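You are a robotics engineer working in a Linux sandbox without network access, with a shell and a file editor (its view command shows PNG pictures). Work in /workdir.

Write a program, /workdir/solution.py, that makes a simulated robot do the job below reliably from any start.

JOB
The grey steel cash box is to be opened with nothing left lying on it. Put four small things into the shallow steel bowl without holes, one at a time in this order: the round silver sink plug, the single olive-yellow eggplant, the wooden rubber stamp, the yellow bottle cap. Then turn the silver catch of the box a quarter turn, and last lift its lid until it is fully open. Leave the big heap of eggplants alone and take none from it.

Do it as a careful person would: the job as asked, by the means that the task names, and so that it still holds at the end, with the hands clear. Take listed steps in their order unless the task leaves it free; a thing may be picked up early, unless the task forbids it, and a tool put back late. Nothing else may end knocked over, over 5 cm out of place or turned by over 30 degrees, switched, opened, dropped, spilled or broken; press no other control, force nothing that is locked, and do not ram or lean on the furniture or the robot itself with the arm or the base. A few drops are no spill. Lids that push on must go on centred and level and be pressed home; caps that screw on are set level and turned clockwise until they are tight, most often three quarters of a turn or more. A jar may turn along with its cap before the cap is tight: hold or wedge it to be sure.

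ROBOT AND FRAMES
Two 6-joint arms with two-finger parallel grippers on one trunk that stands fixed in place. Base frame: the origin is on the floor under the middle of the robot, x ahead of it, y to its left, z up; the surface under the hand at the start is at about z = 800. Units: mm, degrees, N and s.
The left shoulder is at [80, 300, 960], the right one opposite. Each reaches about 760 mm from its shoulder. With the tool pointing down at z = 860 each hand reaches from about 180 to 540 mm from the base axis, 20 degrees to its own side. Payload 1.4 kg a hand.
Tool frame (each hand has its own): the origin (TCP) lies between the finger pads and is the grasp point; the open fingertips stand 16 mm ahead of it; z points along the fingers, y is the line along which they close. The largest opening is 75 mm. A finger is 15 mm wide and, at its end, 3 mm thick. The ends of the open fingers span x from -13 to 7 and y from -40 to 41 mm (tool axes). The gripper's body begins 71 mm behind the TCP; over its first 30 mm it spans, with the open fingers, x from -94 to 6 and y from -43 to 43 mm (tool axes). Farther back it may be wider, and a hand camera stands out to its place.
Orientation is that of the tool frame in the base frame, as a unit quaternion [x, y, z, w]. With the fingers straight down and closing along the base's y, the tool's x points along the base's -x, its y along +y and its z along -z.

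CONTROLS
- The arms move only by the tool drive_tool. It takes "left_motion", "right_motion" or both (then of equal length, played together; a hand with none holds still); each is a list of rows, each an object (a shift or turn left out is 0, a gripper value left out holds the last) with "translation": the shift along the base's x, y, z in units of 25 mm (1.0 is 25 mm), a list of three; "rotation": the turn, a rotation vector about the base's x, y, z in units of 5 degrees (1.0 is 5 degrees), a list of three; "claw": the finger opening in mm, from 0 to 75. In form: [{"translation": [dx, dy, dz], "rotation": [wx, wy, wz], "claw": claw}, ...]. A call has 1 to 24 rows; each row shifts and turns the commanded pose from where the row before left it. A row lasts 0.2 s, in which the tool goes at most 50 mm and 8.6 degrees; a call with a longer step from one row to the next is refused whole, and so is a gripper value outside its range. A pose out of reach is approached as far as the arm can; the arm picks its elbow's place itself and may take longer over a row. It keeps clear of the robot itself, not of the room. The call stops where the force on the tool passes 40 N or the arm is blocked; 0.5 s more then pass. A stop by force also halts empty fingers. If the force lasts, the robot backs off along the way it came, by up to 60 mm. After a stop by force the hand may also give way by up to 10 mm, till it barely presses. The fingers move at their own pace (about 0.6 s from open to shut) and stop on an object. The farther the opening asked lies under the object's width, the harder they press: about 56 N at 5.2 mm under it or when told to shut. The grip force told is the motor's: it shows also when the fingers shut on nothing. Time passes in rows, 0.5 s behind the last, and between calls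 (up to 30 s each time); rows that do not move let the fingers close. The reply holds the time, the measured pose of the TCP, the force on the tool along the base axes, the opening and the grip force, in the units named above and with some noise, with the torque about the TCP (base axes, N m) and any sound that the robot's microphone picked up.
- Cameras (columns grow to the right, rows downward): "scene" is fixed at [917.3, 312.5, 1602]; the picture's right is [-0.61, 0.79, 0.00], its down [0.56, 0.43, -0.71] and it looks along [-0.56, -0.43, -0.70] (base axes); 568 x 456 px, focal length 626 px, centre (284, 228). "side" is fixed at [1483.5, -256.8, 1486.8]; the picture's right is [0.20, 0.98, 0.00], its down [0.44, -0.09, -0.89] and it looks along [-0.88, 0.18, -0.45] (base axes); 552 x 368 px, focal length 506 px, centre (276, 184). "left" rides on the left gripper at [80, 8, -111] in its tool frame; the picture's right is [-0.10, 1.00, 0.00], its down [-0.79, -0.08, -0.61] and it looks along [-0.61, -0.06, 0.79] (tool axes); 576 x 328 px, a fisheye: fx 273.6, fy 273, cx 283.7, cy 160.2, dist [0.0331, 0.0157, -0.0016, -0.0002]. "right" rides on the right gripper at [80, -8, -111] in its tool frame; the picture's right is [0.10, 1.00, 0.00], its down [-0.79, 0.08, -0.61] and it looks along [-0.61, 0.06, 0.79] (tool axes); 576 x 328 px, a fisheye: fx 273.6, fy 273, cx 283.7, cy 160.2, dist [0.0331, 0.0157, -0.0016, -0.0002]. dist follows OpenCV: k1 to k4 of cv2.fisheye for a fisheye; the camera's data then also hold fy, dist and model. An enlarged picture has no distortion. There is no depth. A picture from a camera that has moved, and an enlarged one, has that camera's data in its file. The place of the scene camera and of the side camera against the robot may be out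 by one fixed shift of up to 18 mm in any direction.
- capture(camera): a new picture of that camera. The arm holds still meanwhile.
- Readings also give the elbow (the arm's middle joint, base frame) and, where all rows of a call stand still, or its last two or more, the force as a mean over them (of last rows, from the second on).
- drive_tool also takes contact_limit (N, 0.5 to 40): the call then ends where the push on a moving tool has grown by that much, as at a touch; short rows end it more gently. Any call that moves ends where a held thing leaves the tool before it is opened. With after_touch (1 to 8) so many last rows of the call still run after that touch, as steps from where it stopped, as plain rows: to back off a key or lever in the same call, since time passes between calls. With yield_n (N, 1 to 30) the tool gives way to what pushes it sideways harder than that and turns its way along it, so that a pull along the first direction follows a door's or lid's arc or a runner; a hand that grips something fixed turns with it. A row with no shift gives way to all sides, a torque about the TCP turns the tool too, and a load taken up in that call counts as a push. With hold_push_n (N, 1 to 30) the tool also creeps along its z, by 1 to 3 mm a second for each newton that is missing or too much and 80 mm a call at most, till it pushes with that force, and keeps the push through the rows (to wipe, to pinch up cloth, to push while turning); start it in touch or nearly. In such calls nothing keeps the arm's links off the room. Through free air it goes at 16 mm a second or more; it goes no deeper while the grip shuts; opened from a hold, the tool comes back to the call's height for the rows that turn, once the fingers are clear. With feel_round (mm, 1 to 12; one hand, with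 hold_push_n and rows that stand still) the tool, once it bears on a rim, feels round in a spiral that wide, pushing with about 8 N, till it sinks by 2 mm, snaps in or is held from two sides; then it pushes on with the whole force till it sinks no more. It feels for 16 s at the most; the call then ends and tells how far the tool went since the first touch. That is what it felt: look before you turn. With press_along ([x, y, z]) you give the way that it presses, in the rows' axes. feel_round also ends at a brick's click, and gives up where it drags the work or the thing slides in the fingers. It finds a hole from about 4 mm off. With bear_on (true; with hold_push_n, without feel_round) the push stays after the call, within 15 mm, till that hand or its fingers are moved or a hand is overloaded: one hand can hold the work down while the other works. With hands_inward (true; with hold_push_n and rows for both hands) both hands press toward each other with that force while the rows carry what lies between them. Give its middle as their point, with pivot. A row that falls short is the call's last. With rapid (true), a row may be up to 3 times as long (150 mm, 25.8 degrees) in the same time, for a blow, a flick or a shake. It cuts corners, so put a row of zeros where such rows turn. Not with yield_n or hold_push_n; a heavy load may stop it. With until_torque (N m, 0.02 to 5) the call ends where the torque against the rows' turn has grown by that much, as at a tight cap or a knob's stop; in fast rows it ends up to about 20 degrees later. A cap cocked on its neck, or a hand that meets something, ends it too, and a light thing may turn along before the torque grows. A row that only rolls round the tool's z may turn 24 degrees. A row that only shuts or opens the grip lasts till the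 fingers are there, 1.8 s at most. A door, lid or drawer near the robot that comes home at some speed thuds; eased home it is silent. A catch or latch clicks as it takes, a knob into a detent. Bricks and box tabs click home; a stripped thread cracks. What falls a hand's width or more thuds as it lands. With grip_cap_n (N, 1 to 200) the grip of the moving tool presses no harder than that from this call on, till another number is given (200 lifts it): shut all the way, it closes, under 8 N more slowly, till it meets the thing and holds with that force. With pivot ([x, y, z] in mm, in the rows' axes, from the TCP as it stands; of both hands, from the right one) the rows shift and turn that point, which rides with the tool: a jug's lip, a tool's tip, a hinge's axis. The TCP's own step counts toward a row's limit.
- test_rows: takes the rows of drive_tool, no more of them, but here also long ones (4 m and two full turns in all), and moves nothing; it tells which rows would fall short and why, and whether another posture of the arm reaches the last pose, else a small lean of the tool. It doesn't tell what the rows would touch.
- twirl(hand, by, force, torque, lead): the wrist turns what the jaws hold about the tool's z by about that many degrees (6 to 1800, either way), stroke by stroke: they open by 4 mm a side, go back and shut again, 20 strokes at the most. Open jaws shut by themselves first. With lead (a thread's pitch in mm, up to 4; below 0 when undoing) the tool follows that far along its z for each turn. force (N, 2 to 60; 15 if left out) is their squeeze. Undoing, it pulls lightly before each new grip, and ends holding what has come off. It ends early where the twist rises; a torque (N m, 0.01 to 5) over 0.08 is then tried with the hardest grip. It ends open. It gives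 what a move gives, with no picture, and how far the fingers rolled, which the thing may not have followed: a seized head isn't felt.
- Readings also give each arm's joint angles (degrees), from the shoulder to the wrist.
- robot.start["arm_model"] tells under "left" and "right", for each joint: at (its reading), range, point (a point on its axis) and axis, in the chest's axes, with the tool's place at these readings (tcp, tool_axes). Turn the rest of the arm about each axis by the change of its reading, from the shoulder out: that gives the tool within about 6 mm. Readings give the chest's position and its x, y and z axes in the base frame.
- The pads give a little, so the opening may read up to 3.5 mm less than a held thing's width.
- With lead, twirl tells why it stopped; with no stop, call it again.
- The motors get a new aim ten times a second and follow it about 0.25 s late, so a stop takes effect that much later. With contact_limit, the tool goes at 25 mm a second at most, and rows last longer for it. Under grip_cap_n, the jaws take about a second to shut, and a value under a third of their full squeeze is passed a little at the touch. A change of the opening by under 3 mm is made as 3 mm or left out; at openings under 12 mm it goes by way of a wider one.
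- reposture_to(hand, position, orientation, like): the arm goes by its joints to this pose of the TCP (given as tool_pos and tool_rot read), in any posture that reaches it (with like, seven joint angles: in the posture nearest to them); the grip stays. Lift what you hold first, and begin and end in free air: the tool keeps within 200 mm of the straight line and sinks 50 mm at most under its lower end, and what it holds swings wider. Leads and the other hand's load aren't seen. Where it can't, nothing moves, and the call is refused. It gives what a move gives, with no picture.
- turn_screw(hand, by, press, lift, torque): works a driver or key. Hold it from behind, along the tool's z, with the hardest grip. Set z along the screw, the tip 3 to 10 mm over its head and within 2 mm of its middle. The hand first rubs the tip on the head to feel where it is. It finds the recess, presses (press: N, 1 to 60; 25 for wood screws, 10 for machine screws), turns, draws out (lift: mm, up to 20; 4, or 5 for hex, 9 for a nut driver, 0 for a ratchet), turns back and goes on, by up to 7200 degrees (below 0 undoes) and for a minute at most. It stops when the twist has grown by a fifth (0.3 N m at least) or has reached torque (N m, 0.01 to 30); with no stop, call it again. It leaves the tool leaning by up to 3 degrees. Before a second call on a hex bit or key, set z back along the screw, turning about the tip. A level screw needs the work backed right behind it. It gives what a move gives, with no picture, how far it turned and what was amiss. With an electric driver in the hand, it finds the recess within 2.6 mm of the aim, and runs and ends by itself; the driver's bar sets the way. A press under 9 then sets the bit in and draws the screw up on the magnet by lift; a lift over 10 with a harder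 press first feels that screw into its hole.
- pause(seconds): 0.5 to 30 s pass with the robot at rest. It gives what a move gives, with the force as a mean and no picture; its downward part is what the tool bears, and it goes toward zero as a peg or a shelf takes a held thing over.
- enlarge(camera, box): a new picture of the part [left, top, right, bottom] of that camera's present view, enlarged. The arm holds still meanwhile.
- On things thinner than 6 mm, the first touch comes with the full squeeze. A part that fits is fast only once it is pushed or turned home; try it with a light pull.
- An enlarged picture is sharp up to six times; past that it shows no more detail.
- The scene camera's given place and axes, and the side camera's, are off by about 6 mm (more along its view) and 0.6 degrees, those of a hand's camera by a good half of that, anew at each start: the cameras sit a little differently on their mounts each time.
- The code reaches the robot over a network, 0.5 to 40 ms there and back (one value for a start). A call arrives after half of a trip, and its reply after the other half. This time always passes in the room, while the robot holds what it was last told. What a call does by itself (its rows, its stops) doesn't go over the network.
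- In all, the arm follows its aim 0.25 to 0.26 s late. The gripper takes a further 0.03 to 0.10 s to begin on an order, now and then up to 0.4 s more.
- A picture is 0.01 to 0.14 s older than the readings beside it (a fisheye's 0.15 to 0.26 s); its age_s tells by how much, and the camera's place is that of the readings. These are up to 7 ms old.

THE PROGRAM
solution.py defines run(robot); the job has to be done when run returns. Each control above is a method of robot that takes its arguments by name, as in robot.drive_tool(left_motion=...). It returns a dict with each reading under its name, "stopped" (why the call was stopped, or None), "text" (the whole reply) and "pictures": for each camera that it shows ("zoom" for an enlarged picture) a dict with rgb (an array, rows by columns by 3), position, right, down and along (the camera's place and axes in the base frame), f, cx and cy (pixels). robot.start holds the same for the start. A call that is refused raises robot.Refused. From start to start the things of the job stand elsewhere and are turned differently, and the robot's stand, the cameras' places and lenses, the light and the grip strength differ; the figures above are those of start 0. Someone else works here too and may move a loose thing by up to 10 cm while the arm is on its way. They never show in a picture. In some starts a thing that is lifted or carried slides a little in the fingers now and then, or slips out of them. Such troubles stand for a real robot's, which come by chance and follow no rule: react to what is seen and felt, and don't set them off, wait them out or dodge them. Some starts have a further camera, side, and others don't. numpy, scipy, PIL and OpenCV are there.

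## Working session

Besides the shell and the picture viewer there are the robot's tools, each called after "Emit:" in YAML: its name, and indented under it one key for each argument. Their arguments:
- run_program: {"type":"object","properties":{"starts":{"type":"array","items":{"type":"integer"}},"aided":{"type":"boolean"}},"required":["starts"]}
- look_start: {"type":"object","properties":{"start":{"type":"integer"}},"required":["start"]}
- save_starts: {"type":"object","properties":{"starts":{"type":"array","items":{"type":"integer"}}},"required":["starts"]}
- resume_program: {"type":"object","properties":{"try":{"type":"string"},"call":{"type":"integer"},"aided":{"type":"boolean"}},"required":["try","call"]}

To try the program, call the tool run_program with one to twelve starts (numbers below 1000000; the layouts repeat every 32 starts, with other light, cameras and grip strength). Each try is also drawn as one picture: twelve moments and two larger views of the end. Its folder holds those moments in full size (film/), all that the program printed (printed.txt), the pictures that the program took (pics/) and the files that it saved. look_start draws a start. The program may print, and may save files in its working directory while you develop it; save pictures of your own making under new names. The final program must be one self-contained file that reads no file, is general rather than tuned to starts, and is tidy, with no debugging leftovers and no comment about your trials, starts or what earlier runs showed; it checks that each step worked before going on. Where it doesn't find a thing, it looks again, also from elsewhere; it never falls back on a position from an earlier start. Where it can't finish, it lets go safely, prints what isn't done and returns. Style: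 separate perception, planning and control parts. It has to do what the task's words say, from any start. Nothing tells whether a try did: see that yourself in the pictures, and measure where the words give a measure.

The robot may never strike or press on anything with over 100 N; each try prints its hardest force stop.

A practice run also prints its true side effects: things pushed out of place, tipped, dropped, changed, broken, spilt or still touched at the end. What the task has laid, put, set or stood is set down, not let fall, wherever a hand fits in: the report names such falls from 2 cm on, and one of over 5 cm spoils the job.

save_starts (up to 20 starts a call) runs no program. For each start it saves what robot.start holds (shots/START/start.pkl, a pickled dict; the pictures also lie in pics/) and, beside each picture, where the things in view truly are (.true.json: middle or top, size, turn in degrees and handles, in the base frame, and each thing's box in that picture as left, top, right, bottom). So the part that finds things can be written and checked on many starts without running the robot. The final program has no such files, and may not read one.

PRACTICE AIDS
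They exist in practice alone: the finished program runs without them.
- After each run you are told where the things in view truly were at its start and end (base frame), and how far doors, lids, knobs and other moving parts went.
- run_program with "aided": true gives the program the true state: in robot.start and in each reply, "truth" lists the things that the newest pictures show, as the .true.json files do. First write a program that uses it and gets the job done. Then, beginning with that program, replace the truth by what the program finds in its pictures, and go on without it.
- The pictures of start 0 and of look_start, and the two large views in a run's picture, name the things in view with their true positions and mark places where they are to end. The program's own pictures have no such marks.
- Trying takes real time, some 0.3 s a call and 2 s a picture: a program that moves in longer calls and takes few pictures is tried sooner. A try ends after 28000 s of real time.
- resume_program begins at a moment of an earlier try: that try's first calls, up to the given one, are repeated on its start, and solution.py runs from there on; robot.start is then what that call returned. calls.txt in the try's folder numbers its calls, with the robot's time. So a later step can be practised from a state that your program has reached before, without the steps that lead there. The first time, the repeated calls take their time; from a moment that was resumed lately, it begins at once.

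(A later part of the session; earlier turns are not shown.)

```bash
cd /workdir; cat dev/parts/40_planning.py dev/parts/50_control.py
```

```text
# ======================================================================================
# Planning: poses and ways that the arm reaches with room to spare.
# ======================================================================================

def cuboid_distance(points, low, high):
    beyond = np.maximum(low - points, points - high)
    return np.linalg.norm(np.maximum(beyond, 0), axis=1) + np.minimum(beyond.max(1), 0)


def bowl_distance(scene, points):
    section = np.stack([scene.from_bowl(points), points[:, 2] - TABLE_Z], 1)
    starts, runs = BOWL_PROFILE[:-1], np.diff(BOWL_PROFILE, axis=0)
    offsets = section[:, None] - starts
    shares = np.clip((offsets * runs).sum(-1) / (runs ** 2).sum(-1), 0, 1)
    distance = np.linalg.norm(offsets - shares[..., None] * runs, axis=-1).min(1)
    under = (section[:, 0] < BOWL_RADIUS) & (section[:, 1] < np.interp(section[:, 0], *BOWL_PROFILE.T))
    return np.where(under, -distance, distance)


def distances(scene, points, skip=()):
    """How far each point is from everything in the scene but the parts named in `skip`."""
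    found = [np.full(len(points), 1000.0)]
    if "table" not in skip:
        found.append(points[:, 2] - TABLE_Z)
    if "box" not in skip:
        found.append(cuboid_distance(carry(inverse(scene.box), points), np.r_[-BOX_HALF, 0], np.r_[BOX_HALF, HINGE[2]]))
    if "lid" not in skip:
        local = carry(inverse(scene.lid()), points)
        found.append(cuboid_distance(local, np.r_[-BOX_HALF, HINGE[2]], np.r_[BOX_HALF, BOX_HEIGHT]))
        found.append(cuboid_distance(local, np.array([0, -TAB_HALF, HINGE[2]]), np.array([TAB_END, TAB_HALF, BOX_HEIGHT])))
    if "catch" not in skip:
        local = carry(inverse(scene.catch()), points)
        found.append(cuboid_distance(local, WING_LOW - 18 * UP, WING_HIGH))
        found.append(cuboid_distance(local, TONGUE_LOW, TONGUE_HIGH))
    if "bowl" not in skip:
        found.append(bowl_distance(scene, points))
    found = np.min(found, 0)
    for name, frame in scene.things.items():
        near = np.linalg.norm(points - frame[:3, 3], axis=1) < 120
        if name not in skip and near.any():
            found[near] = np.minimum(found[near], SHAPES[name].distance(carry(inverse(frame), points[near])))
    return found


SUPPORTS = ("table", "box", "lid", "bowl")


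@dataclass
class Load:
    """A thing in the hand: its pose in the tool frame, the fingers' opening on it, the hand's pose as it took it."""
    name: str
    frame: np.ndarray
    width: float
    origin: np.ndarray

    @property
    def points(self):
        return carry(self.frame, SHAPES[self.name].points)


@dataclass
class Grasp:
    hand: np.ndarray
    hover: np.ndarray
    opening: float
    cost: float


class Planner:
    LEANS = np.arange(10, 66, 5)
    WRIST_RADIUS = 45.0
    RELEASE = 16.0      # How far the fingers open to let go.
    # Where each thing is wished in the bowl: outward from the shoulder, and to the left.
    SPOTS = {"plug": (-8, 28), "eggplant": (42, 8), "stamp": (12, -32), "cap": (-38, -18)}

    def __init__(self, calibration, scene):
        self.chain, self.calibration, self.scene = calibration.chain, calibration, scene
        self.hands = {}

    def azimuth(self, point):
        return bearing(point - self.chain.points[0])

    def joints(self, hand, margin=4.0, seed=None):
        """Joint angles for a pose of the hand, none nearer to its end than `margin`; else None."""
        if seed is None:
            seed = self.chain.home + [self.azimuth(hand[:3, 3]) * self.chain.axes[0, 2], 10, -15, -10, 0, 0]
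            roll = turn_between(self.chain.forward(seed), hand) @ hand[:3, 2]
            seed[5] += roll * np.sign(self.chain.axes[5] @ self.chain.tool[:3, 2])
        q = self.calibration.solve(hand, seed)
        if q is None:
            return None
        q[5] = wrap(q[5])
        return q if self.chain.margin(q) >= margin else None

    def hand_points(self, opening):
        opening = round(opening / 2) * 2
        if opening not in self.hands:
            self.hands[opening] = hand_points(opening)
        return self.hands[opening]

    def room(self, hand, opening, skip=()):
        return distances(self.scene, carry(hand, self.hand_points(opening)), skip).min()

    def arm_room(self, q, opening, load=None, skip=()):
        """The least distance of the hand, its load, the wrist and the forearm from the scene."""
        hand, joints = self.calibration.hand(q), self.chain.links(q)[1]
        points = carry(hand, self.hand_points(opening))
        if load:
            points = np.vstack([points, carry(hand, load.points[::3])])
        links = np.vstack([joints[3:5], spaced(joints[2], joints[3], 50)])
        return min(distances(self.scene, points, skip).min(), distances(self.scene, links).min() - self.WRIST_RADIUS)

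    def raised(self, q, height):
        """Joint angles with the hand that much higher, leaned outward as far as that needs."""
        hand = shifted(self.calibration.hand(q), height * UP)
        outward = np.cross(heading(self.azimuth(hand[:3, 3])), UP)
        for lean in range(0, 41, 5):
            higher = self.joints(turned_about(hand, hand[:3, 3], lean * outward), seed=q)
            if higher is not None:
                return higher
        return None

    def route(self, start, goal, opening, load=None):
        """The lowest way between two postures that keeps clear; it rises at either end if need be."""
        def room(path):
            steps = [q for a, b in zip(path, path[1:]) for q in np.linspace(a, b, int(np.abs(b - a).max() / 2.5) + 2)]
            rooms = np.array([self.arm_room(q, opening, load) for q in steps])
            places = np.array([self.chain.forward(q)[:3, 3] for q in steps])
            wanted = np.minimum(rooms[0] - 3 + 0.3 * np.linalg.norm(places - places[0], axis=1),
                                rooms[-1] - 3 + 0.3 * np.linalg.norm(places - places[-1], axis=1))
            return (rooms - np.minimum(wanted, 16)).min()

        heights = [self.calibration.hand(q)[2, 3] for q in (start, goal)]
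        best = (-np.inf, None)
        for level in [min(heights)] + list(max(heights) + np.array([0, 20, 45, 80, 130, 200])):
            vias = [self.raised(q, level - z) for q, z in zip((start, goal), heights) if level > z + 3]
            if all(via is not None for via in vias):
                path = [start] + vias + [goal]
                best = max(best, (room(path), path), key=lambda entry: entry[0])
                if best[0] >= 0:
                    break
        if best[0] < -10:
            raise Trouble("there is no clear way for the arm")
        return best[1][1:]

    def lookouts(self, point, off_axis, distance):
        """Poses, on one side after the other, from which the camera sees a point that far off the fingers' axis."""
        seen = CAMERA_PLACE + distance * turn([0, -off_axis, 0]) @ UP
        for swerve in (0, 20, -20, 40, -40):
            for lean in self.LEANS[1:]:
                axes = tool_axes(self.azimuth(point) + swerve, lean)
                hand = pose(point - axes @ seen, axes)
                q = self.joints(hand)
                if q is not None and self.arm_room(q, WIDEST) > 25:
                    yield hand
                    break

    def grasp(self, name, target):
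        """The best way to take a thing where it is that also lets it be set down round `target`; or None."""
        frame, azimuth = self.scene.things[name], self.azimuth(target)
        hold = SHAPES[name].hold_for(frame)
        spot, opening, found = carry(frame, hold.height * UP), min(hold.width + 26, WIDEST), []
        near_side = target - 35 * heading(azimuth) + (hold.height + 55) * UP
        leans = [lean for lean in self.LEANS if self.joints(pose(near_side, tool_axes(azimuth, lean))) is not None]
        for swerve, lean in itertools.product((0, -15, 15, -30, 30, -50, 50, -75, 75), leans):
            for axes in self.closings(tool_axes(self.azimuth(spot) + swerve, lean), frame):
                hand = pose(spot - axes @ [-1.5, 0, hold.depth], axes)
                lift = max(0, 2.0 - self.room(hand, opening, skip=(*self.scene.things, "catch")))
                hand = shifted(hand, lift * UP)
                hover = shifted(hand, 48 * unit(UP * 0.7 - axes[:, 2]))
                q = self.joints(hand, 6)
                if q is None or lift > 9 or any(self.joints(near, 2, q) is None for near in (hover, shifted(hand, 28 * UP))):
                    continue
                ways = [blend(hand, hover, share) for share in (0, 0.5, 1)]
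                room = min(self.room(way, opening, skip=(name, *SUPPORTS)) for way in ways)
                if room > 1 and min(self.room(way, opening, skip=(name,)) for way in ways) > 0:
                    cost = lean + 0.3 * abs(swerve) + 4 * max(0, 12 - room) + 1.2 * max(0, 16 - self.chain.margin(q))
                    found.append(Grasp(hand, hover, opening, cost + 2 * max(0, lift - 4)))
        for grasp in sorted(found, key=lambda grasp: grasp.cost)[:15]:
            if self.placing(Load(name, inverse(grasp.hand) @ frame, hold.width, grasp.hand), target) is not None:
                return grasp
        return None

    @staticmethod
    def closings(axes, frame):
        """The tool's axes as they are for an upright thing, else rolled to close across the thing."""
        if frame[2, 2] > 0.7:
            return [axes]
        across = unit(np.cross(axes[:, 2], frame[:3, 2]))
        return [np.stack([np.cross(y, axes[:, 2]), y, axes[:, 2]], 1) for y in (across, -across)]

    def placing(self, load, target):
        """The pose of the hand that sets its load down round `target`, as upright as it was taken; or None."""
        scene, azimuth, opening, options = self.scene, self.azimuth(target), load.width + self.RELEASE, []
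        wish = target + scene.in_bowl(target) * turn(azimuth * UP) @ np.r_[self.SPOTS[load.name], 0]
        steps = np.arange(-54, 55, 6)
        spots = target + np.array([(x, y, 0) for x in steps for y in steps if np.hypot(x, y) < 56])
        others = (load.name, *SUPPORTS)
        for swerve in (0, -20, 20, -40, 40, -65, 65):
            axes = turn((azimuth + swerve - bearing(load.origin[:3, 2])) * UP) @ load.origin[:3, :3]
            hanging = load.points @ axes.T
            for spot in spots:
                place = spot - hanging.mean(0)
                place[2] += (scene.floor(hanging + place) - (hanging + place)[:, 2]).max()
                crowding = max(0, 9 - distances(scene, (hanging + place)[::2], skip=others).min())
                perched = (hanging + place)[:, 2].min() - scene.floor(target)
                cost = 0.3 * np.linalg.norm(spot - wish) + 0.1 * abs(swerve) + 3 * crowding + 2.5 * perched
                options.append((cost, pose(place, axes)))
        best = (np.inf, None)
        for cost, lowest in sorted(options, key=lambda option: option[0])[:400]:
            if cost >= best[0]:
                break
            for lift in range(0, 17, 2):
                goal = shifted(lowest, lift * UP)
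                if (distances(scene, carry(goal, load.points), skip=others).min() > -1
                        and self.room(goal, opening, skip=(load.name,)) > 0):
                    q = self.joints(goal, 5)
                    if q is not None and self.joints(shifted(goal, 45 * UP), 2, q) is not None:
                        cost += 2 * lift + 3 * max(0, 10 - self.room(goal, opening, skip=others))
                        best = min(best, (cost, goal), key=lambda option: option[0])
                    break
        return best[1]

    def press(self):
        """The pose in which the fingertips bear on the lid, in the corner farthest from the catch."""
        spot = carry(self.scene.box, [-48, -66, BOX_HEIGHT])
        for lean in self.LEANS[2:]:
            axes = tool_axes(self.azimuth(spot), lean)
            hand = pose(spot - FINGERTIP * axes[:, 2], axes)
            if all(self.joints(shifted(hand, height * UP)) is not None for height in (0, 50)):
                return hand
        raise Trouble("the second hand does not reach the box")

    def on_wing(self, angle, flip, lean, lift=0.0):
        """The hand with its fingertips on the two faces of the catch's wing."""
        catch = self.scene.catch(angle)
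        z = tool_axes(self.azimuth(catch[:3, 3]), lean)[:, 2]
        x = flip * unit(np.cross(catch[:3, 1], z))
        axes = np.stack([x, np.cross(z, x), z], 1)
        hand = pose(carry(catch, (WING_LOW + WING_HIGH) / 2) - axes @ [-3, 0, 10], axes)
        lowest = carry(hand, self.hand_points(6))[:, 2].min()
        return shifted(hand, (catch[2, 3] + WING_LOW[2] + 4.0 - lowest + lift) * UP)

    def catch_stroke(self, first):
        """The angles through which one grip turns the catch, at most a little past its stop; and the hand's poses."""
        options = []
        for flip, lean in itertools.product((1, -1), (0, 4, 8, 12, 16, 20, 25, 30)):
            def reached(angle):
                return all(self.joints(self.on_wing(angle, flip, lean, lift), margin) is not None
                           for lift, margin in ((0, 5), (25, 2)))

            angles = list(itertools.takewhile(reached, np.linspace(first, CATCH_OPEN + 6, int((CATCH_OPEN - first) / 5) + 2)))
            if len(angles) > 1:
                options.append((angles[-1] - 0.4 * lean, angles, flip, lean))
        if not options:
            raise Trouble("the hand does not reach the catch")
        _, angles, flip, lean = max(options, key=lambda option: option[0])
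        return angles, [self.on_wing(angle, flip, lean) for angle in angles]

    def under_tab(self, angle, radius, gap, dip, side):
        """The open hand on edge, its lower fingertip `gap` under the lid at `radius` from the hinge."""
        axes = tool_axes(bearing(-self.scene.box[:3, 0]), 90 - dip, 90 * side)
        tip = carry(self.scene.lid(angle), HINGE + [radius, 0, -gap])
        return pose(tip - axes @ [-3, -np.sign(axes[2, 1]) * WIDEST / 2, FINGERTIP], axes)

    def lid_stroke(self):
        """Poses that bring a finger before the tab and under it, and those that then swing the lid open."""
        first, best = self.scene.lid_angle, (0.0, None)
        angles = np.linspace(first, LID_OPEN + 1, int((LID_OPEN - first) / 10) + 2)
        for side, dip in itertools.product((1, -1), (20, 28)):
            def hand(angle, radius, gap):
                return self.under_tab(angle, radius, gap, np.interp(angle, (60, 100), (dip, dip - 5)), side)

            radii = np.interp(angles, (35, 80), (158, 146))
            approach = [hand(first, radius, 12) for radius in (205, 185, radii[0])]
            swing = [hand(angle, radius, 0) for angle, radius in zip(angles, radii)]
            postures = [self.joints(way, 0) for way in approach + swing]
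            if all(q is not None for q in postures):
                room = min(min(self.chain.margin(q), self.arm_room(q, WIDEST, skip=("lid", "box", "catch")), 15)
                           for q in postures)
                best = max(best, (room - 0.1 * (dip - 20), (approach, swing)), key=lambda option: option[0])
        if best[1] is None:
            raise Trouble("the hand has no way to the lid's tab")
        return best[1]


# ======================================================================================
# Control, part 1: one arm, driven through joint angles to poses of its true hand.
# ======================================================================================

class Arm:
    ROWS_A_CALL = 24
    STILL = [{}] * 3
    # How far each joint trails its command, and the least step that is worth asking of it.
    FRICTION = np.array([0.22, 0.55, 0.5, 0.42, 0.28, 0.3])
    LEAST_STEP = np.array([0.1, 0.15, 0.2, 0.2, 0.2, 0.5])

    def __init__(self, robot, side, scene):
        self.robot, self.side = robot, side
        self.chain = Chain(robot.start["arm_model"][side], np.array(robot.start["chest position"]))
        self.calibration = Calibration(self.chain)
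        self.plan = Planner(self.calibration, scene)
        self.read(robot.start)
        self.aim = self.q.copy()
        self.drag, self.sag = np.zeros(6), np.zeros(6)
        self.load = None
        self.parking = None

    def read(self, reply):
        self.reply = reply
        self.width = reply[self.side + "_width"]
        rounded = np.array(reply[self.side + "_joint angles"])[self.chain.joints]
        exact = self.chain.solve(read_tool(reply, self.side), rounded)
        self.q = exact if exact is not None and np.abs(exact - rounded).max() < 1 else rounded

    @property
    def hand(self):
        return self.calibration.hand(self.q)

    def drive(self, rows, **options):
        self.read(self.robot.drive_tool(**{self.side + "_motion": rows}, **options))

    def rows_along(self, path, speed):
        """Rows of at most `speed` mm that take the command along joint angles, easing in and out."""
        poses = [self.chain.forward(q) for q in path]
        lengths = [max(np.linalg.norm(b[:3, 3] - a[:3, 3]), 5 * np.linalg.norm(turn_between(a, b)), 1e-3)
                   for a, b in zip(poses, poses[1:])]
        along = np.r_[0, np.cumsum(lengths)]
        count = int(along[-1] / speed) + (3 if along[-1] > speed else 1)
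        pace = np.minimum(np.minimum(np.arange(1, count + 1), np.arange(count, 0, -1)), 3)
        marks = np.r_[0, np.cumsum(pace)] / pace.sum() * along[-1]
        stops = np.array([np.interp(marks, along, joint) for joint in np.array(path).T]).T
        poses = [self.chain.forward(q) for q in stops]
        return stops[1:], [{"translation": ((b[:3, 3] - a[:3, 3]) / 25).tolist(),
                            "rotation": (turn_between(a, b) / 5).tolist()} for a, b in zip(poses, poses[1:])]

    def command(self, aims, speed):
        stops, rows = self.rows_along(aims, speed)
        rows += self.STILL
        for first in range(0, len(rows), self.ROWS_A_CALL):
            self.drive(rows[first:first + self.ROWS_A_CALL])
            if self.reply["stopped"] or "out of reach" in self.reply["text"]:
                self.start_afresh()
                raise Trouble(f"the {self.side} arm stopped short: {self.reply['stopped'] or 'out of reach'}")
        self.aim = stops[-1]

    def start_afresh(self):
        """Takes the command to be where the arm is, after the robot has moved it by itself."""
        self.aim, self.drag = self.q + self.sag, np.zeros(6)

    def follow(self, path, speed, touching=False):
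        """Moves through joint angles, leading each joint by its friction and its sag."""
        aims, drag, last = [self.aim], self.drag, self.q
        for goal in path:
            for q in np.linspace(last, goal, int(np.abs(goal - last).max() / 3) + 2)[1:]:
                drag = np.clip(drag + (q - last) / 0.08, -1, 1)
                aims.append(np.clip(q + self.sag + self.FRICTION * drag, *(self.chain.range + [0.2, -0.2]).T))
                last = q
        self.command(aims, speed)
        self.drag = drag
        if not touching:
            self.sag = np.clip(self.aim - self.q - self.FRICTION * drag, -3, 3)

    def slide(self, *goals, speed=12.0, touching=False):
        """Moves in straight lines through poses."""
        path = [self.q]
        for start, goal in zip((self.hand, *goals), goals):
            count = int(max(np.linalg.norm(goal[:3, 3] - start[:3, 3]) / 12, np.linalg.norm(turn_between(start, goal)) / 5)) + 1
            for share in np.arange(1, count + 1) / count:
                path.append(self.calibration.solve(blend(start, goal, share), path[-1]))
                if path[-1] is None or self.chain.margin(path[-1]) < -4:
                    raise Trouble(f"a pose is out of the {self.side} arm's reach")
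        self.follow(path[1:], speed, touching)

    def settle(self, goal):
        """Goes slowly to a pose in free air and works off what the soft joints leave."""
        self.slide(goal, speed=6)
        weight, damping = np.array([1, 1, 1.3, 1.2, 1.2, 1.2]), np.diag(np.array([1, 2, 1.5, 0.5, 0.5, 0.3]) ** 2)
        for _ in range(3):
            error = np.r_[goal[:3, 3] - self.hand[:3, 3], turn_between(self.hand, goal)]
            if np.linalg.norm(error[:3]) < 1.5:
                break
            jacobian, used, before = self.chain.jacobian(self.q)[1] * weight[:, None], np.ones(6, bool), self.q
            for _ in range(3):
                slopes = jacobian * used
                step = np.linalg.solve(slopes.T @ slopes + damping, slopes.T @ (error * weight))
                used = np.abs(step) > self.LEAST_STEP
            lead = used * (step + 0.6 * self.FRICTION * (np.sign(step) - self.drag))
            self.command([self.aim, self.aim + lead], 6)
            moved = self.q - before
            self.drag = np.where(np.abs(moved) > 0.08, np.sign(moved), np.clip(self.drag + (lead - moved) / self.FRICTION, -1, 1))
            self.sag = self.aim - self.q - self.FRICTION * self.drag

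    def travel(self, q):
        self.follow(self.plan.route(self.q, q, self.width, self.load), 30)

    def go(self, hand):
        q = self.plan.joints(hand, 1)
        if q is None:
            raise Trouble(f"a pose is out of the {self.side} arm's reach")
        self.travel(q)

    def rise(self, height):
        higher = self.plan.raised(self.q, height)
        if higher is not None:
            self.follow([higher], 12)

    @property
    def parked(self):
        return self.parking is not None and np.abs(self.q - self.parking).max() < 5

    def park(self):
        """Swings the arm up and out to its own side, clear of the things and of the cameras' view."""
        if self.parking is None:
            self.slide(shifted(self.hand, [-40, 0, 90]), speed=25)
            outward = np.sign(self.chain.points[0, 1] * self.chain.axes[0, 2])
            self.parking = self.q + [45 * outward, 0, 0, 0, 0, 0]
            self.follow([self.parking], 35)
        elif not self.parked:
            self.travel(self.parking)

    def come_to_rest(self):
        for _ in range(4):
            before = self.hand[:3, 3]
            self.drive(self.STILL)
            if np.linalg.norm(self.hand[:3, 3] - before) < 0.6:
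                break

    def open(self, width):
        self.drive([{"claw": min(width, WIDEST)}])

    def grip(self, force):
        self.drive([{"claw": 0.0}, {}, {}], grip_cap_n=force)
```

```bash
cd /workdir; cat dev/parts/60_job.py; cat dev/lib.py dev/ed.py
```

```text
# ======================================================================================
# Control, part 2: looking. The arms carry their cameras about, and the scene is kept true.
# ======================================================================================

class Watch:
    WORK_MIDDLE, WORK_REACH = np.array([480.0, -50.0, TABLE_Z]), 340.0
    BOX_SURE, BOWL_SURE = 0.6, 0.5

    def __init__(self, robot, scene, arms):
        self.scene, self.arms, self.cameras = scene, arms, Cameras(robot)
        self.last_seen, self.doubted = {}, {}

    def park(self):
        for arm in self.arms:
            arm.park()

    def survey(self):
        """Brings the scene up to date with the arms out of the way; what has left its place is sought."""
        scene = self.scene
        self.park()
        if scene.lid_angle > 0:
            self.measure_lid()
        if scene.lid_angle > 0:
            return
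        views, lost = self.locate(), {}
        for name, frame in list(scene.things.items()):
            found = best_of(fit_thing(self.apart_from(view, name), SHAPES[name], frame) for view in views)
            if found.score > SHAPES[name].sure + 0.08:
                scene.things[name] = found.frame
            else:
                lost[name] = scene.bowl_holds(name), scene.things.pop(name)
                self.last_seen[name] = frame[:3, 3]
        for name in ("stamp", "cap", "eggplant", "plug"):
            in_bowl, frame = lost.get(name, (False, None))
            if name not in scene.things and not self.seek(name, everywhere=not in_bowl) and in_bowl:
                scene.things[name] = frame      # It lies under the others.
        self.park()

    def locate(self):
        """Finds the box and the bowl where they were, else anew; gives enlarged pictures of both."""
        scene = self.scene
        if scene.bowl is not None:
            views = self.close_ups()
            box, bowl = fit_box(views[0], scene.box), fit_bowl(views[1], scene.bowl)
            if box.score > self.BOX_SURE and bowl.score > self.BOWL_SURE:
                scene.box = box.frame
                scene.move_bowl(bowl.frame[:3, 3])
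                return views
        for name in self.cameras.fixed:
            self.cameras.choose(name)
            box = self.search(functools.partial(find_box, catch_angle=scene.catch_angle))
            if box.score > self.BOX_SURE:
                scene.box = self.cameras.level_by(box.frame)
                for arm in self.arms:
                    arm.calibration.forget()
                bowl = self.search(find_bowl)
                if bowl.score > self.BOWL_SURE:
                    scene.move_bowl(bowl.frame[:3, 3])
                    return self.close_ups()
        raise Trouble("no fixed camera shows the box and the bowl")

    def close_ups(self):
        return self.cameras.zoom(self.scene.box[:3, 3] + 50 * UP, 150), self.cameras.zoom(self.scene.bowl + 25 * UP, 130)

    def search(self, find):
        """Seeks the box or the bowl in the whole picture, and makes sure of it in an enlarged one."""
        place = find(self.cameras.whole(), self.WORK_MIDDLE, self.WORK_REACH).frame[:3, 3]
        return find(self.cameras.zoom(place + 40 * UP, 150), place, 30)

    def measure_lid(self):
        view = self.cameras.zoom(self.scene.box[:3, 3] + 100 * UP, 200)
        body = fit_open_box(view, self.scene)
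        if body.score > 0.4:
            self.scene.box = body.frame
        angle, _ = find_lid_angle(view, self.scene.box)
        self.scene.lid_angle = angle if angle > 5 else 0.0

    def apart_from(self, view, name):
        """A view without the other small things, so that they are not taken for this one."""
        return view.without([part for other, frame in self.scene.things.items() if other != name
                             for part in placed(frame, SHAPES[other].parts)])

    def seek(self, name, everywhere):
        """Looks for a thing round its last place, or round the box; then, if asked, all over the table."""
        last = self.last_seen.get(name, self.scene.box[:3, 3])
        tiles = sorted((self.WORK_MIDDLE + (x, y, 0) for x in (-110, 110) for y in (-230, 0, 230)),
                       key=lambda tile: np.linalg.norm(tile - last))
        for centres in [[last], tiles] if everywhere else [[last]]:
            for view, centre in self.views_of(centres):
                found = find_thing(self.apart_from(view, name), SHAPES[name], self.scene, centre, 130)
                if found.score > SHAPES[name].sure:
                    self.scene.things[name] = found.frame
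                    return True
        return False

    def views_of(self, centres):
        """Pictures of some places: from the fixed camera, and then from above with the nearer hand's."""
        self.park()
        for centre in centres:
            yield self.cameras.zoom(np.r_[centre[:2], TABLE_Z + 40], 170), centre
        for centre in centres:
            arm, other = sorted(self.arms, key=lambda arm: np.linalg.norm(arm.chain.points[0] - centre))
            other.park()
            self.calibrate(arm)
            for hand in itertools.islice(arm.plan.lookouts(np.r_[centre[:2], self.scene.floor(centre)], 19, 270), 2):
                arm.go(hand)
                yield self.look(arm)[0], centre

    def look(self, arm):
        """A picture from the hand, and whether the shut box is in it, which then corrects the hand's pose."""
        arm.come_to_rest()
        view, mount = self.cameras.from_hand(arm.side, arm.hand, arm.width), self.cameras.mounts[arm.side]
        doubt = arm.calibration.doubt(arm.q)
        fit = sight_box(view, arm.hand, mount, self.scene.box, doubt)
        sighted = fit.hits > 25 and fit.share > 0.45 and fit.values @ np.linalg.solve(doubt, fit.values) < 60
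        if sighted:
            arm.calibration.learn(arm.q, nudged(arm.hand, fit.values), fit.information)
            view.camera = arm.hand @ mount
        return view, sighted

    def calibrate(self, arm):
        """Opens the hand, and shows the box to its camera till it is known where the hand truly is."""
        if arm.width < WIDEST - 2:
            arm.open(WIDEST)
        for hand in arm.plan.lookouts(carry(self.scene.box, BOX_HEIGHT * UP), 36, 275):
            if arm.calibration.sights >= 2:
                break
            arm.go(hand)
            self.look(arm)
        if arm.calibration.sights < 2:
            arm.calibration.forget()
            raise Trouble(f"the {arm.side} hand's camera does not see the box where it should be")

    def doubt(self, name, place):
        """Asks for a new survey, unless one has already borne out this place."""
        if np.linalg.norm(self.doubted.get(name, np.inf) - place) > 5:
            self.doubted[name] = place
            raise Trouble(f"the {name} is not seen where it was")

    def check_box(self, arm):
        view, sighted = self.look(arm)
        if not sighted:
            self.doubt("box", self.scene.box[:3, 3])
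        return view

    def check_things(self, arm, name):
        """Makes sure that a thing and its neighbours are in their places; gives how far it lies off its own."""
        view, offset = self.look(arm)[0], np.zeros(3)
        for each, frame in self.scene.things.items():
            shape, part = SHAPES[each], self.apart_from(view, each)
            in_sight = part.shows(part.project(carry(frame, shape.points))).mean() > 0.7
            if each == name or in_sight and not self.scene.bowl_holds(each):
                found = fit_thing(part, shape, frame, (4, 4, 1.5))
                if found.score < 0.65 * shape.sure:
                    self.doubt(each, frame[:3, 3])
                elif each == name:
                    middle = shape.hold_for(frame).height * UP
                    offset = least_shift(carry(frame, middle), view.eye, carry(found.frame, middle))
        return offset

    def check_bowl(self, arm):
        """Over the bowl: how far it lies off its place, and how far the load has slid down in the fingers."""
        shape, hanging, bowl = SHAPES[arm.load.name], arm.hand @ arm.load.frame, self.scene.bowl
        view = self.cameras.from_hand(arm.side, arm.hand, arm.width)
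        held = fit_thing(view, shape, hanging, (1, 1, 6))
        slid = np.clip(hanging[2, 3] - held.frame[2, 3], 0, 20) if held.score > 0.65 * shape.sure else 0.0
        view = view.without(placed(hanging, shape.parts), 6)
        found = fit_bowl(view, bowl, (6, 6, 4, 1, 1, 0))
        if found.score < self.BOWL_SURE:
            found = fit_bowl(view, find_bowl(view, bowl, 140).frame[:3, 3], (6, 6, 4, 1, 1, 0))
        if found.score < self.BOWL_SURE:
            self.doubt("bowl", bowl)
            return np.zeros(3), slid
        return np.clip(found.frame[:3, 3] - bowl, (-200, -200, -5), (200, 200, 8)), slid

    def check_catch(self, arm):
        angle, score = find_catch_angle(self.check_box(arm), self.scene.box)
        if score < 0.4:
            raise Trouble("the catch is not seen where it was")
        self.scene.catch_angle = min(angle, CATCH_OPEN)


# ======================================================================================
# Control, part 3: the job. Before each step a survey tells what is still to be done.
# ======================================================================================

class Job:
    TRIES = 7

    def __init__(self, robot):
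        self.scene, self.troubles = Scene(), (Trouble, robot.Refused)
        self.arms = self.worker, self.helper = [Arm(robot, side, self.scene) for side in ("right", "left")]
        self.watch = Watch(robot, self.scene, self.arms)
        self.catch_at_stop = False

    def steps_left(self):
        steps = {f"put the {name} in the bowl": functools.partial(self.put_in_bowl, name)
                 for name in ORDER if not self.scene.bowl_holds(name)}
        if not self.catch_at_stop:
            steps["turn the catch"] = self.turn_catch
        if self.scene.lid_angle < LID_OPEN - 3:
            steps["open the lid"] = self.open_lid
        return steps

    def run(self):
        tries, steps = collections.Counter(), self.steps_left()
        while any(self.attempt(self.watch.survey) for _ in range(3)):
            steps = self.steps_left()
            title = next(iter(steps), None)
            if title is None or tries[title] == self.TRIES:
                break
            tries[title] += 1
            self.attempt(steps[title])
        print("Not done: " + "; ".join(steps) + "." if steps else "The job is done.")

    def attempt(self, action):
        """Runs an action; after a trouble, sets back what is still held, lets go and rises clear."""
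        try:
            action()
            return True
        except self.troubles as trouble:
            print(f"Trouble: {trouble}.")
        for arm in self.arms:
            if not arm.parked:
                with contextlib.suppress(*self.troubles):
                    self.give_back(arm)
                with contextlib.suppress(*self.troubles):
                    arm.load = None
                    arm.open(arm.width + arm.plan.RELEASE)
                    arm.rise(30)
        return False

    # ---- The four small things -------------------------------------------------------

    def put_in_bowl(self, name):
        """Moves a thing to the bowl; one that can't go there at once is first set on the box."""
        if name not in self.scene.things:
            raise Trouble(f"the {name} is not to be seen")
        bowl, box = self.scene.bowl, self.scene.box[:3, 3]
        for arm, other, target in ((*self.arms, bowl), (*self.arms[::-1], box), (*self.arms, box)):
            other.park()
            self.watch.calibrate(arm)
            grasp = arm.plan.grasp(name, target)
            if grasp:
                self.pick(arm, name, grasp)
                return self.place(arm, target)
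        raise Trouble(f"no hand has a way to take the {name}")

    def pick(self, arm, name, grasp):
        shape, frame = SHAPES[name], self.scene.things[name]
        arm.go(grasp.hover)
        offset = self.watch.check_things(arm, name)
        hand = shifted(grasp.hand, offset)
        arm.open(grasp.opening)
        arm.slide(blend(hand, shifted(grasp.hover, offset), 0.25))
        arm.settle(hand)
        arm.grip(shape.force)
        if not -11 < arm.width - shape.hold_for(frame).width < 8:
            raise Trouble(f"the fingers closed to {arm.width:.0f} mm, which is not on the {name}")
        arm.load = Load(name, inverse(arm.hand) @ shifted(self.scene.things.pop(name), offset), arm.width, arm.hand)
        arm.slide(shifted(arm.hand, 28 * UP))

    def check_hold(self, arm):
        if arm.width < arm.load.width / 2:
            name, arm.load = arm.load.name, None
            self.watch.last_seen[name] = arm.hand[:3, 3]
            raise Trouble(f"the {name} slipped out of the fingers")

    def place(self, arm, target):
        """Carries the load to its target, follows the bowl if that has been moved, and sets the load down."""
        for _ in range(3):
            self.check_hold(arm)
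            goal = arm.plan.placing(arm.load, target)
            if goal is None:
                break
            arm.go(shifted(goal, 45 * UP))
            arm.come_to_rest()
            self.check_hold(arm)
            offset, slid = self.watch.check_bowl(arm) if self.scene.in_bowl(target) else (np.zeros(3), 0)
            if np.linalg.norm(offset[:2]) < 12:
                return self.set_down(arm, shifted(goal, offset + slid * UP))
            self.scene.move_bowl(target + offset)
            target = self.scene.bowl
        raise Trouble(f"there is no way to set the {arm.load.name} down")

    def set_down(self, arm, goal):
        load = arm.load
        arm.settle(shifted(goal, 12 * UP))
        arm.slide(shifted(goal, 2 * UP), speed=6, touching=True)
        self.check_hold(arm)
        arm.load, self.scene.things[load.name] = None, goal @ load.frame
        arm.open(arm.width + arm.plan.RELEASE)
        arm.slide(shifted(arm.hand, 42 * unit(1.5 * UP - goal[:3, 2])))

    def give_back(self, arm):
        """Sets a thing that is still held back where it was taken."""
        if arm.load:
            arm.come_to_rest()
            self.check_hold(arm)
            arm.go(shifted(arm.load.origin, 28 * UP))
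            self.set_down(arm, arm.load.origin)

    # ---- The catch and the lid -------------------------------------------------------

    def turn_catch(self):
        """Turns the catch to its stop while the other hand keeps the box from turning along."""
        helper = self.helper
        self.watch.calibrate(self.worker)
        self.worker.park()
        self.watch.calibrate(helper)
        press = helper.plan.press()
        helper.go(shifted(press, 35 * UP))
        self.watch.check_box(helper)
        helper.open(20)
        helper.settle(shifted(press, 15 * UP))
        helper.drive([{}] * 16, hold_push_n=18, bear_on=True, press_along=[0, 0, -1])
        helper.start_afresh()
        try:
            lookout = shifted(self.worker.plan.catch_stroke(0.0)[1][0], 25 * UP)
            self.worker.go(lookout)
            self.watch.check_catch(self.worker)
            self.catch_at_stop = any(self.catch_stroke(lookout) for _ in range(3))
        finally:
            helper.slide(shifted(helper.hand, 45 * UP), touching=True)

    def catch_stroke(self, lookout):
        """Turns the catch as far as the wrist allows; True once it has been brought to its stop."""
        arm = self.worker
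        angles, hands = arm.plan.catch_stroke(self.scene.catch_angle)
        arm.go(shifted(hands[0], 25 * UP))
        if self.scene.catch_angle > 10:
            self.watch.look(arm)
        arm.open(24)
        arm.slide(shifted(hands[0], 10 * UP))
        arm.settle(hands[0])
        arm.grip(30)
        if not 1.5 < arm.width < 14:
            raise Trouble(f"the fingers closed to {arm.width:.0f} mm, which is not on the catch")
        arm.slide(*hands[1:], speed=12, touching=True)
        self.scene.catch_angle = min(angles[-1], CATCH_OPEN)
        arm.open(26)
        arm.slide(shifted(arm.hand, 14 * UP))
        arm.rise(15)
        arm.open(WIDEST)
        arm.go(lookout)
        self.watch.check_catch(arm)
        return angles[-1] > CATCH_OPEN + 4 and self.scene.catch_angle > CATCH_OPEN - 5

    def open_lid(self):
        """Swings the lid up to its stop with one finger under its tab."""
        arm, shut = self.worker, self.scene.lid_angle == 0
        if shut:
            self.watch.calibrate(arm)
        arm.open(WIDEST)
        approach, swing = arm.plan.lid_stroke()
        arm.go(approach[0])
        if shut:
            self.watch.check_box(arm)
        arm.slide(approach[1])
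        arm.settle(approach[2])
        try:
            arm.slide(*swing, speed=9, touching=True)
        finally:
            self.scene.lid_angle = LID_OPEN
            arm.slide(shifted(arm.hand, -60 * arm.hand[:3, 2]))


def run(robot):
    Job(robot).run()
import sys,glob,json,pickle,time,os
sys.path.insert(0,'/workdir/dev')
for _f in sorted(glob.glob('/workdir/dev/parts/[1-8]*.py')): exec(compile(open(_f).read(),_f,'exec'))
from mont import mont
np.set_printoptions(suppress=True,linewidth=200,precision=1)
def pic(path):
    d=json.load(open(path[:-4]+'.json'));d['rgb']=cv2.imread(path)[...,::-1].copy();return d
def truth(s):
    T={}
    for f in glob.glob(f'/workdir/shots/{s%32}/pics/*.true.json'):
        for t in json.load(open(f))['things']:
            if t['name']=='eggplant' and t['centre'][0]>750: continue
            T[t['name']]=t
    return T
def truebox(T):
    t=T['cash box'];return standing([*t['centre'][:2],800],t['yaw'])@pose([-6,0,0])
def canvas(v,k=1): return cv2.resize(np.ascontiguousarray(v.rgb[...,::-1]),None,fx=k,fy=k,interpolation=cv2.INTER_CUBIC)
def dots(im,uv,k=1,c=(0,0,255),r=1):
    for u in np.reshape(uv,(-1,2)):
        if np.abs(u).max()<1e4: cv2.circle(im,tuple(int(round(a)) for a in (u+.5)*k-.5),r,c,-1)
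def scatter(x,y,c=None,title='',w=260,h=220):
    im=np.full((h,w,3),255,np.uint8);x=np.asarray(x);y=np.asarray(y);mx=np.abs(x).max()*1.05;my=np.abs(y).max()*1.05
    cv2.line(im,(w//2,0),(w//2,h),(200,200,200));cv2.line(im,(0,h//2),(w,h//2),(200,200,200));cv2.rectangle(im,(0,0),(w-1,h-1),(0,0,0))
    cc=np.zeros(len(x)) if c is None else (np.asarray(c)-np.min(c))/(np.ptp(c)+1e-9)
    for a,b,k in zip(x,y,cc):cv2.circle(im,(int(w/2+a/mx*w/2),int(h/2-b/my*h/2)),2,(int(255*k),0,int(255-255*k)),-1)
    cv2.putText(im,f'x{mx:.2f} y{my:.2f} '+title,(3,h-6),0,0.4,(0,0,0));return im
NAMES={'plug':'plug','eggplant':'eggplant','stamp':'rubber stamp','cap':'lid'}
def dataview(e):
    v=View(pic(e['file']));v.camera=e['camera']
    if e['cam']=='right':v.free=~v.silhouette([carry(e['hand'],p) for p in finger_parts(e['width'])]+[carry(e['hand'],np.vstack([spaced((7,-60,-57),(7,60,-57),10),spaced((7,-55,-100),(7,55,-100),10)]))],4)
    return v
def truething(T,n):
    t=T[NAMES[n]];return standing([*t['centre'][:2],t['centre'][2]-t['size'][2]/2+(1 if n=='eggplant' else 0)],t['yaw'])
def runviews(run):
    out=[]
    for e in pickle.load(open(f'/workdir/runs/{run}/views.pkl','rb')):
        c=e['camera'];rgb=cv2.imdecode(e['jpg'],1)[...,::-1].copy()
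        d=dict(rgb=rgb,right=c[:3,0],down=c[:3,1],along=c[:3,2],position=c[:3,3],f=e['focal'][0],fy=e['focal'][1],cx=e['centre'][0],cy=e['centre'][1],dist=e['dist'])
        v=View(d);v.free=np.unpackbits(e['free'])[:rgb.shape[0]*rgb.shape[1]].reshape(rgb.shape[:2])>0;v.call=e['call'];v.args=e['args'];out.append(v)
    return out
def sub(path,old,new):
    s=open(path).read();assert s.count(old)==1,(path,old[:60],s.count(old));open(path,'w').write(s.replace(old,new))
def between(path,a,b,new):
    s=open(path).read();i=s.index(a);j=s.index(b,i);open(path,'w').write(s[:i]+new+s[j:])
G,M,V,F,P,C,J=['/workdir/dev/parts/'+n for n in '10_geometry.py 20_models.py 30_vision.py 35_finding.py 40_planning.py 50_control.py 60_job.py'.split()]
```

```bash
cd /workdir; cat dev/spy.py dev/f_drop.py; ls dev runs | head -150; cat runs/016_start133/log.txt | head -50
```

```text
# ---- development add-on ----
import pickle, time, traceback
LOG=[]
def note(*a): LOG.append(' '.join(str(np.round(x,2 if isinstance(x,float) else 1)) if isinstance(x,(np.ndarray,float)) else str(x) for x in a))
class Spy:
    def __init__(s,robot): s.r=robot;s.start=robot.start;s.Refused=robot.Refused;s.log=[];s.T={};s.t=0;s.npic=0;s.take(robot.start);s.cpu=time.process_time();s.hook=None
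    def take(s,r):
        s.t=r.get('t',s.t)
        for t in r.get('truth',[]):
            if t['name'] in ('plug','rubber stamp','lid','scale bowl','cash box','cash box catch','cash box lid') or t['name']=='eggplant' and t['centre'][0]<760:
                o=s.T.get(t['name'])
                if o and np.linalg.norm(np.subtract(o['centre'],t['centre']))>3: note('      [truth]',t['name'],np.array(o['centre']),'->',np.array(t['centre']),'tilt',t.get('tilt'))
                s.T[t['name']]=t
    def __getattr__(s,n):
        def call(**kw):
            cpu=time.process_time()-s.cpu
            if cpu>4: note('      [cpu]',cpu)
            if s.hook: kw=s.hook(n,kw) or kw
            r=getattr(s.r,n)(**kw)
            s.take(r)
            if r.get('stopped'): note('      [stopped]',len(s.log),r['stopped'])
            for l in r.get('text','').split('\n'):
                if any(w in l.lower() for w in ('sound','heard','thud','click')): note('      [sound]',len(s.log),l[:160])
            s.log.append((n,kw,{k:v for k,v in r.items() if k!='pictures'},dict(s.T)));s.cpu=time.process_time();return r
        return call
SPY=[None];VIEWS=[]
def show(x):
    if isinstance(x,Finding): return 'none' if x.frame is None else f'{np.round(x.frame[:3,3],1)} yaw {bearing(x.frame[:3,0]):.1f} up {x.frame[2,2]:.2f} s {x.score:.2f}'
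    if isinstance(x,Fit): return f'{np.round(x.values,1)} {x.hits:.0f}/{x.count}'
    if isinstance(x,np.ndarray) and x.shape==(6,6): return 'sd'+str(np.round(np.sqrt(np.diag(x)),1))
    if isinstance(x,np.ndarray): return str(np.round(x[:3,3] if x.shape==(4,4) else x,1))
    if isinstance(x,Grasp): return f'{show(x.hand)} lean {np.degrees(np.arccos(-x.hand[2,2])):.0f} cost {x.cost:.0f}'
    if isinstance(x,Shape): return [k for k in SHAPES if SHAPES[k] is x][0]
    if isinstance(x,Arm): return x.side
    if isinstance(x,View): return f'v{getattr(x,"n","")}'
    if isinstance(x,tuple): return '('+', '.join(show(a) for a in x)+')'
    if isinstance(x,(float,np.floating)): return f'{x:.2f}'
    if isinstance(x,(str,int,bool,np.bool_)) or x is None: return str(x)
    return '.'
DEPTH=[0]
def traced(f,name,top=False,quiet=False):
    def g(*a,**k):
        if top and DEPTH[0]: return f(*a,**k)
        if not top: note(f'[{len(SPY[0].log)} t{SPY[0].t:.0f}]',name,*[show(x) for x in a[1:]])
        DEPTH[0]+=top
        try: r=f(*a,**k)
        finally: DEPTH[0]-=top
        if top and not (name=='fit_thing' and r.score<0.005): note('   ',name,*[show(x) for x in (a if name!='sight_box' else (a[0],a[1],a[4]))],'=>',show(r))
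        elif top: pass
        elif r is not None and not quiet: note('    <=',name,show(r))
        return r
    return g
for _n in 'find_box find_bowl fit_box fit_bowl fit_thing find_thing sight_box find_catch_angle find_lid_angle fit_open_box'.split():
    globals()[_n]=traced(globals()[_n],_n,True)
for _n in 'survey seek calibrate put_in_bowl pick check_things check_bowl place set_down give_back turn_catch catch_stroke open_lid measure_lid'.split():
    for _c in (Job,Watch):
        if hasattr(_c,_n): setattr(_c,_n,traced(getattr(_c,_n),_n))
_print=print
def print(*a): note('>>>',*a);_print(*a)
Planner.grasp=traced(Planner.grasp,'grasp')
def _after(cls,name,say):
    f=getattr(cls,name)
    def g(self,*a,**k):
        r=f(self,*a,**k);say(self,r,*a);return r
    setattr(cls,name,g)
_after(Arm,'grip',lambda s,r,*a: note('    grip',s.side,float(s.width),float(s.reply[s.side+'_grip_force']),s.hand[:3,3]))
_after(Arm,'settle',lambda s,r,g: note('    settle',s.side,g[:3,3],'err',s.hand[:3,3]-g[:3,3],'F',np.array(s.reply[s.side+'_contact_force'])))
_after(Arm,'open',lambda s,r,*a: note('    open',s.side,float(s.width),s.hand[:3,3],'F',np.array(s.reply[s.side+'_contact_force'])))
def _view(s,r,*a):
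    r.n=len(VIEWS);VIEWS.append(dict(call=len(SPY[0].log),camera=r.camera.copy(),focal=r.focal,centre=r.centre,dist=r.dist,jpg=cv2.imencode('.png',r.rgb[...,::-1])[1],free=np.packbits(r.free),args=[x for x in a if isinstance(x,(str,float,int,np.ndarray))]))
for _n in ('whole','zoom','from_hand'): _after(Cameras,_n,_view)
def faults(job,spy): pass
def run(robot):
    np.set_printoptions(suppress=True,linewidth=200)
    SPY[0]=spy=Spy(robot);LOG.clear();VIEWS.clear()
    try:
        job=Job(spy);faults(job,spy);job.run()
    except Exception:
        note(traceback.format_exc());print(traceback.format_exc()[-600:])
    finally:
        open('log.txt','w').write('\n'.join(LOG));pickle.dump(spy.log,open('calls.pkl','wb'));pickle.dump(VIEWS,open('views.pkl','wb'))

def faults(job,spy):
    """each thing is let slip once, at a random moment of its carry"""
    rng=np.random.default_rng(int(abs(spy.start['right_tool_pos'][0]*1000+spy.start['left_tool_pos'][1]*77)))
    done=set();real=spy.r
    def hook(n,kw):
        a=job.worker
        if n=='drive_tool' and a.load and a.load.name not in done and len(kw.get('right_motion',[]))>11 and a.load.name in DROP:
            done.add(a.load.name);rows=[dict(r) for r in kw['right_motion']];k=int(rng.integers(1,len(rows)-5))
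            note('!!! drop',a.load.name,'row',k,'of',len(rows))
            rows[k]['claw']=a.load.width+12
            for r in rows[k+2:]: r['claw']=0.0
            return dict(kw,right_motion=rows)
    spy.hook=hook
DROP=ORDER
dev:
aided.py
build.sh
calls.py
cam0.py
col.py
ed.py
edge0.py
exp1.py
exp2.py
f1.py
f2.py
f3.py
f_drop.py
fr.py
kin0.py
lib.py
meas.py
mkdata.py
mont.py
ov.py
parts
parts_old1
parts_old2
shp.py
spy.py
stats.py
t1.py
t2.py
t3.py
ta.py
table.py
table2.py
tb.py
th.py
tl.py
tn.py
tp.py
tt.py

runs:
003_start0
004_start0
004_start32
005_start0
006_start1
006_start2
007_start11
007_start13
007_start15
007_start17
007_start19
007_start21
007_start28
007_start3
007_start31
007_start5
007_start7
007_start9
008_start1
009_start1
010_start1
011_start1
012_start1
012_start28
013_start0
013_start1
014_start100
014_start102
014_start104
014_start106
014_start108
014_start110
014_start112
014_start114
014_start116
014_start118
014_start120
014_start122
015_start3
015_start4
015_start5
015_start6
016_start131
016_start133
016_start135
016_start137
016_start139
016_start141
016_start143
016_start145
016_start147
016_start149
016_start151
016_start153
[0 t0] survey
    find_box v0 [480. -50. 800.] 340.00 => [485.7  84.9 804.5] yaw -120.2 up 1.00 s 0.75
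    find_box v1 [485.7  84.9 804.5] 30 => [474.8  94.5 791.9] yaw -119.1 up 1.00 s 0.59
    find_box v2 [480. -50. 800.] 340.00 => [ 679.1 -170.3  800.4] yaw -0.4 up 1.00 s 0.36
    find_box v3 [ 679.1 -170.3  800.4] 30 => [ 685.5 -164.5  802.9] yaw -0.2 up 1.00 s 0.24
>>> Trouble: no fixed camera shows the box and the bowl.
[8 t11] survey
    find_box v4 [480. -50. 800.] 340.00 => [485.7  84.8 804.5] yaw -120.2 up 1.00 s 0.75
    find_box v5 [485.7  84.8 804.5] 30 => [474.7  94.5 791.8] yaw -119.1 up 1.00 s 0.58
    find_box v6 [480. -50. 800.] 340.00 => [ 679.6 -168.9  801.2] yaw -1.1 up 1.00 s 0.36
    find_box v7 [ 679.6 -168.9  801.2] 30 => [ 683.7 -166.4  802. ] yaw -0.1 up 1.00 s 0.23
>>> Trouble: no fixed camera shows the box and the bowl.
[12 t11] survey
    find_box v8 [480. -50. 800.] 340.00 => [485.6  84.8 804.5] yaw -120.1 up 1.00 s 0.75
    find_box v9 [485.6  84.8 804.5] 30 => [474.8  94.5 791.9] yaw -119.1 up 1.00 s 0.59
    find_box v10 [480. -50. 800.] 340.00 => [ 680.  -169.4  800.9] yaw -0.5 up 1.00 s 0.36
    find_box v11 [ 680.  -169.4  800.9] 30 => [ 684.3 -166.1  802.3] yaw -0.1 up 1.00 s 0.24
>>> Trouble: no fixed camera shows the box and the bowl.
>>> Not done: put the plug in the bowl; put the eggplant in the bowl; put the stamp in the bowl; put the cap in the bowl; turn the catch; open the lid.
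```

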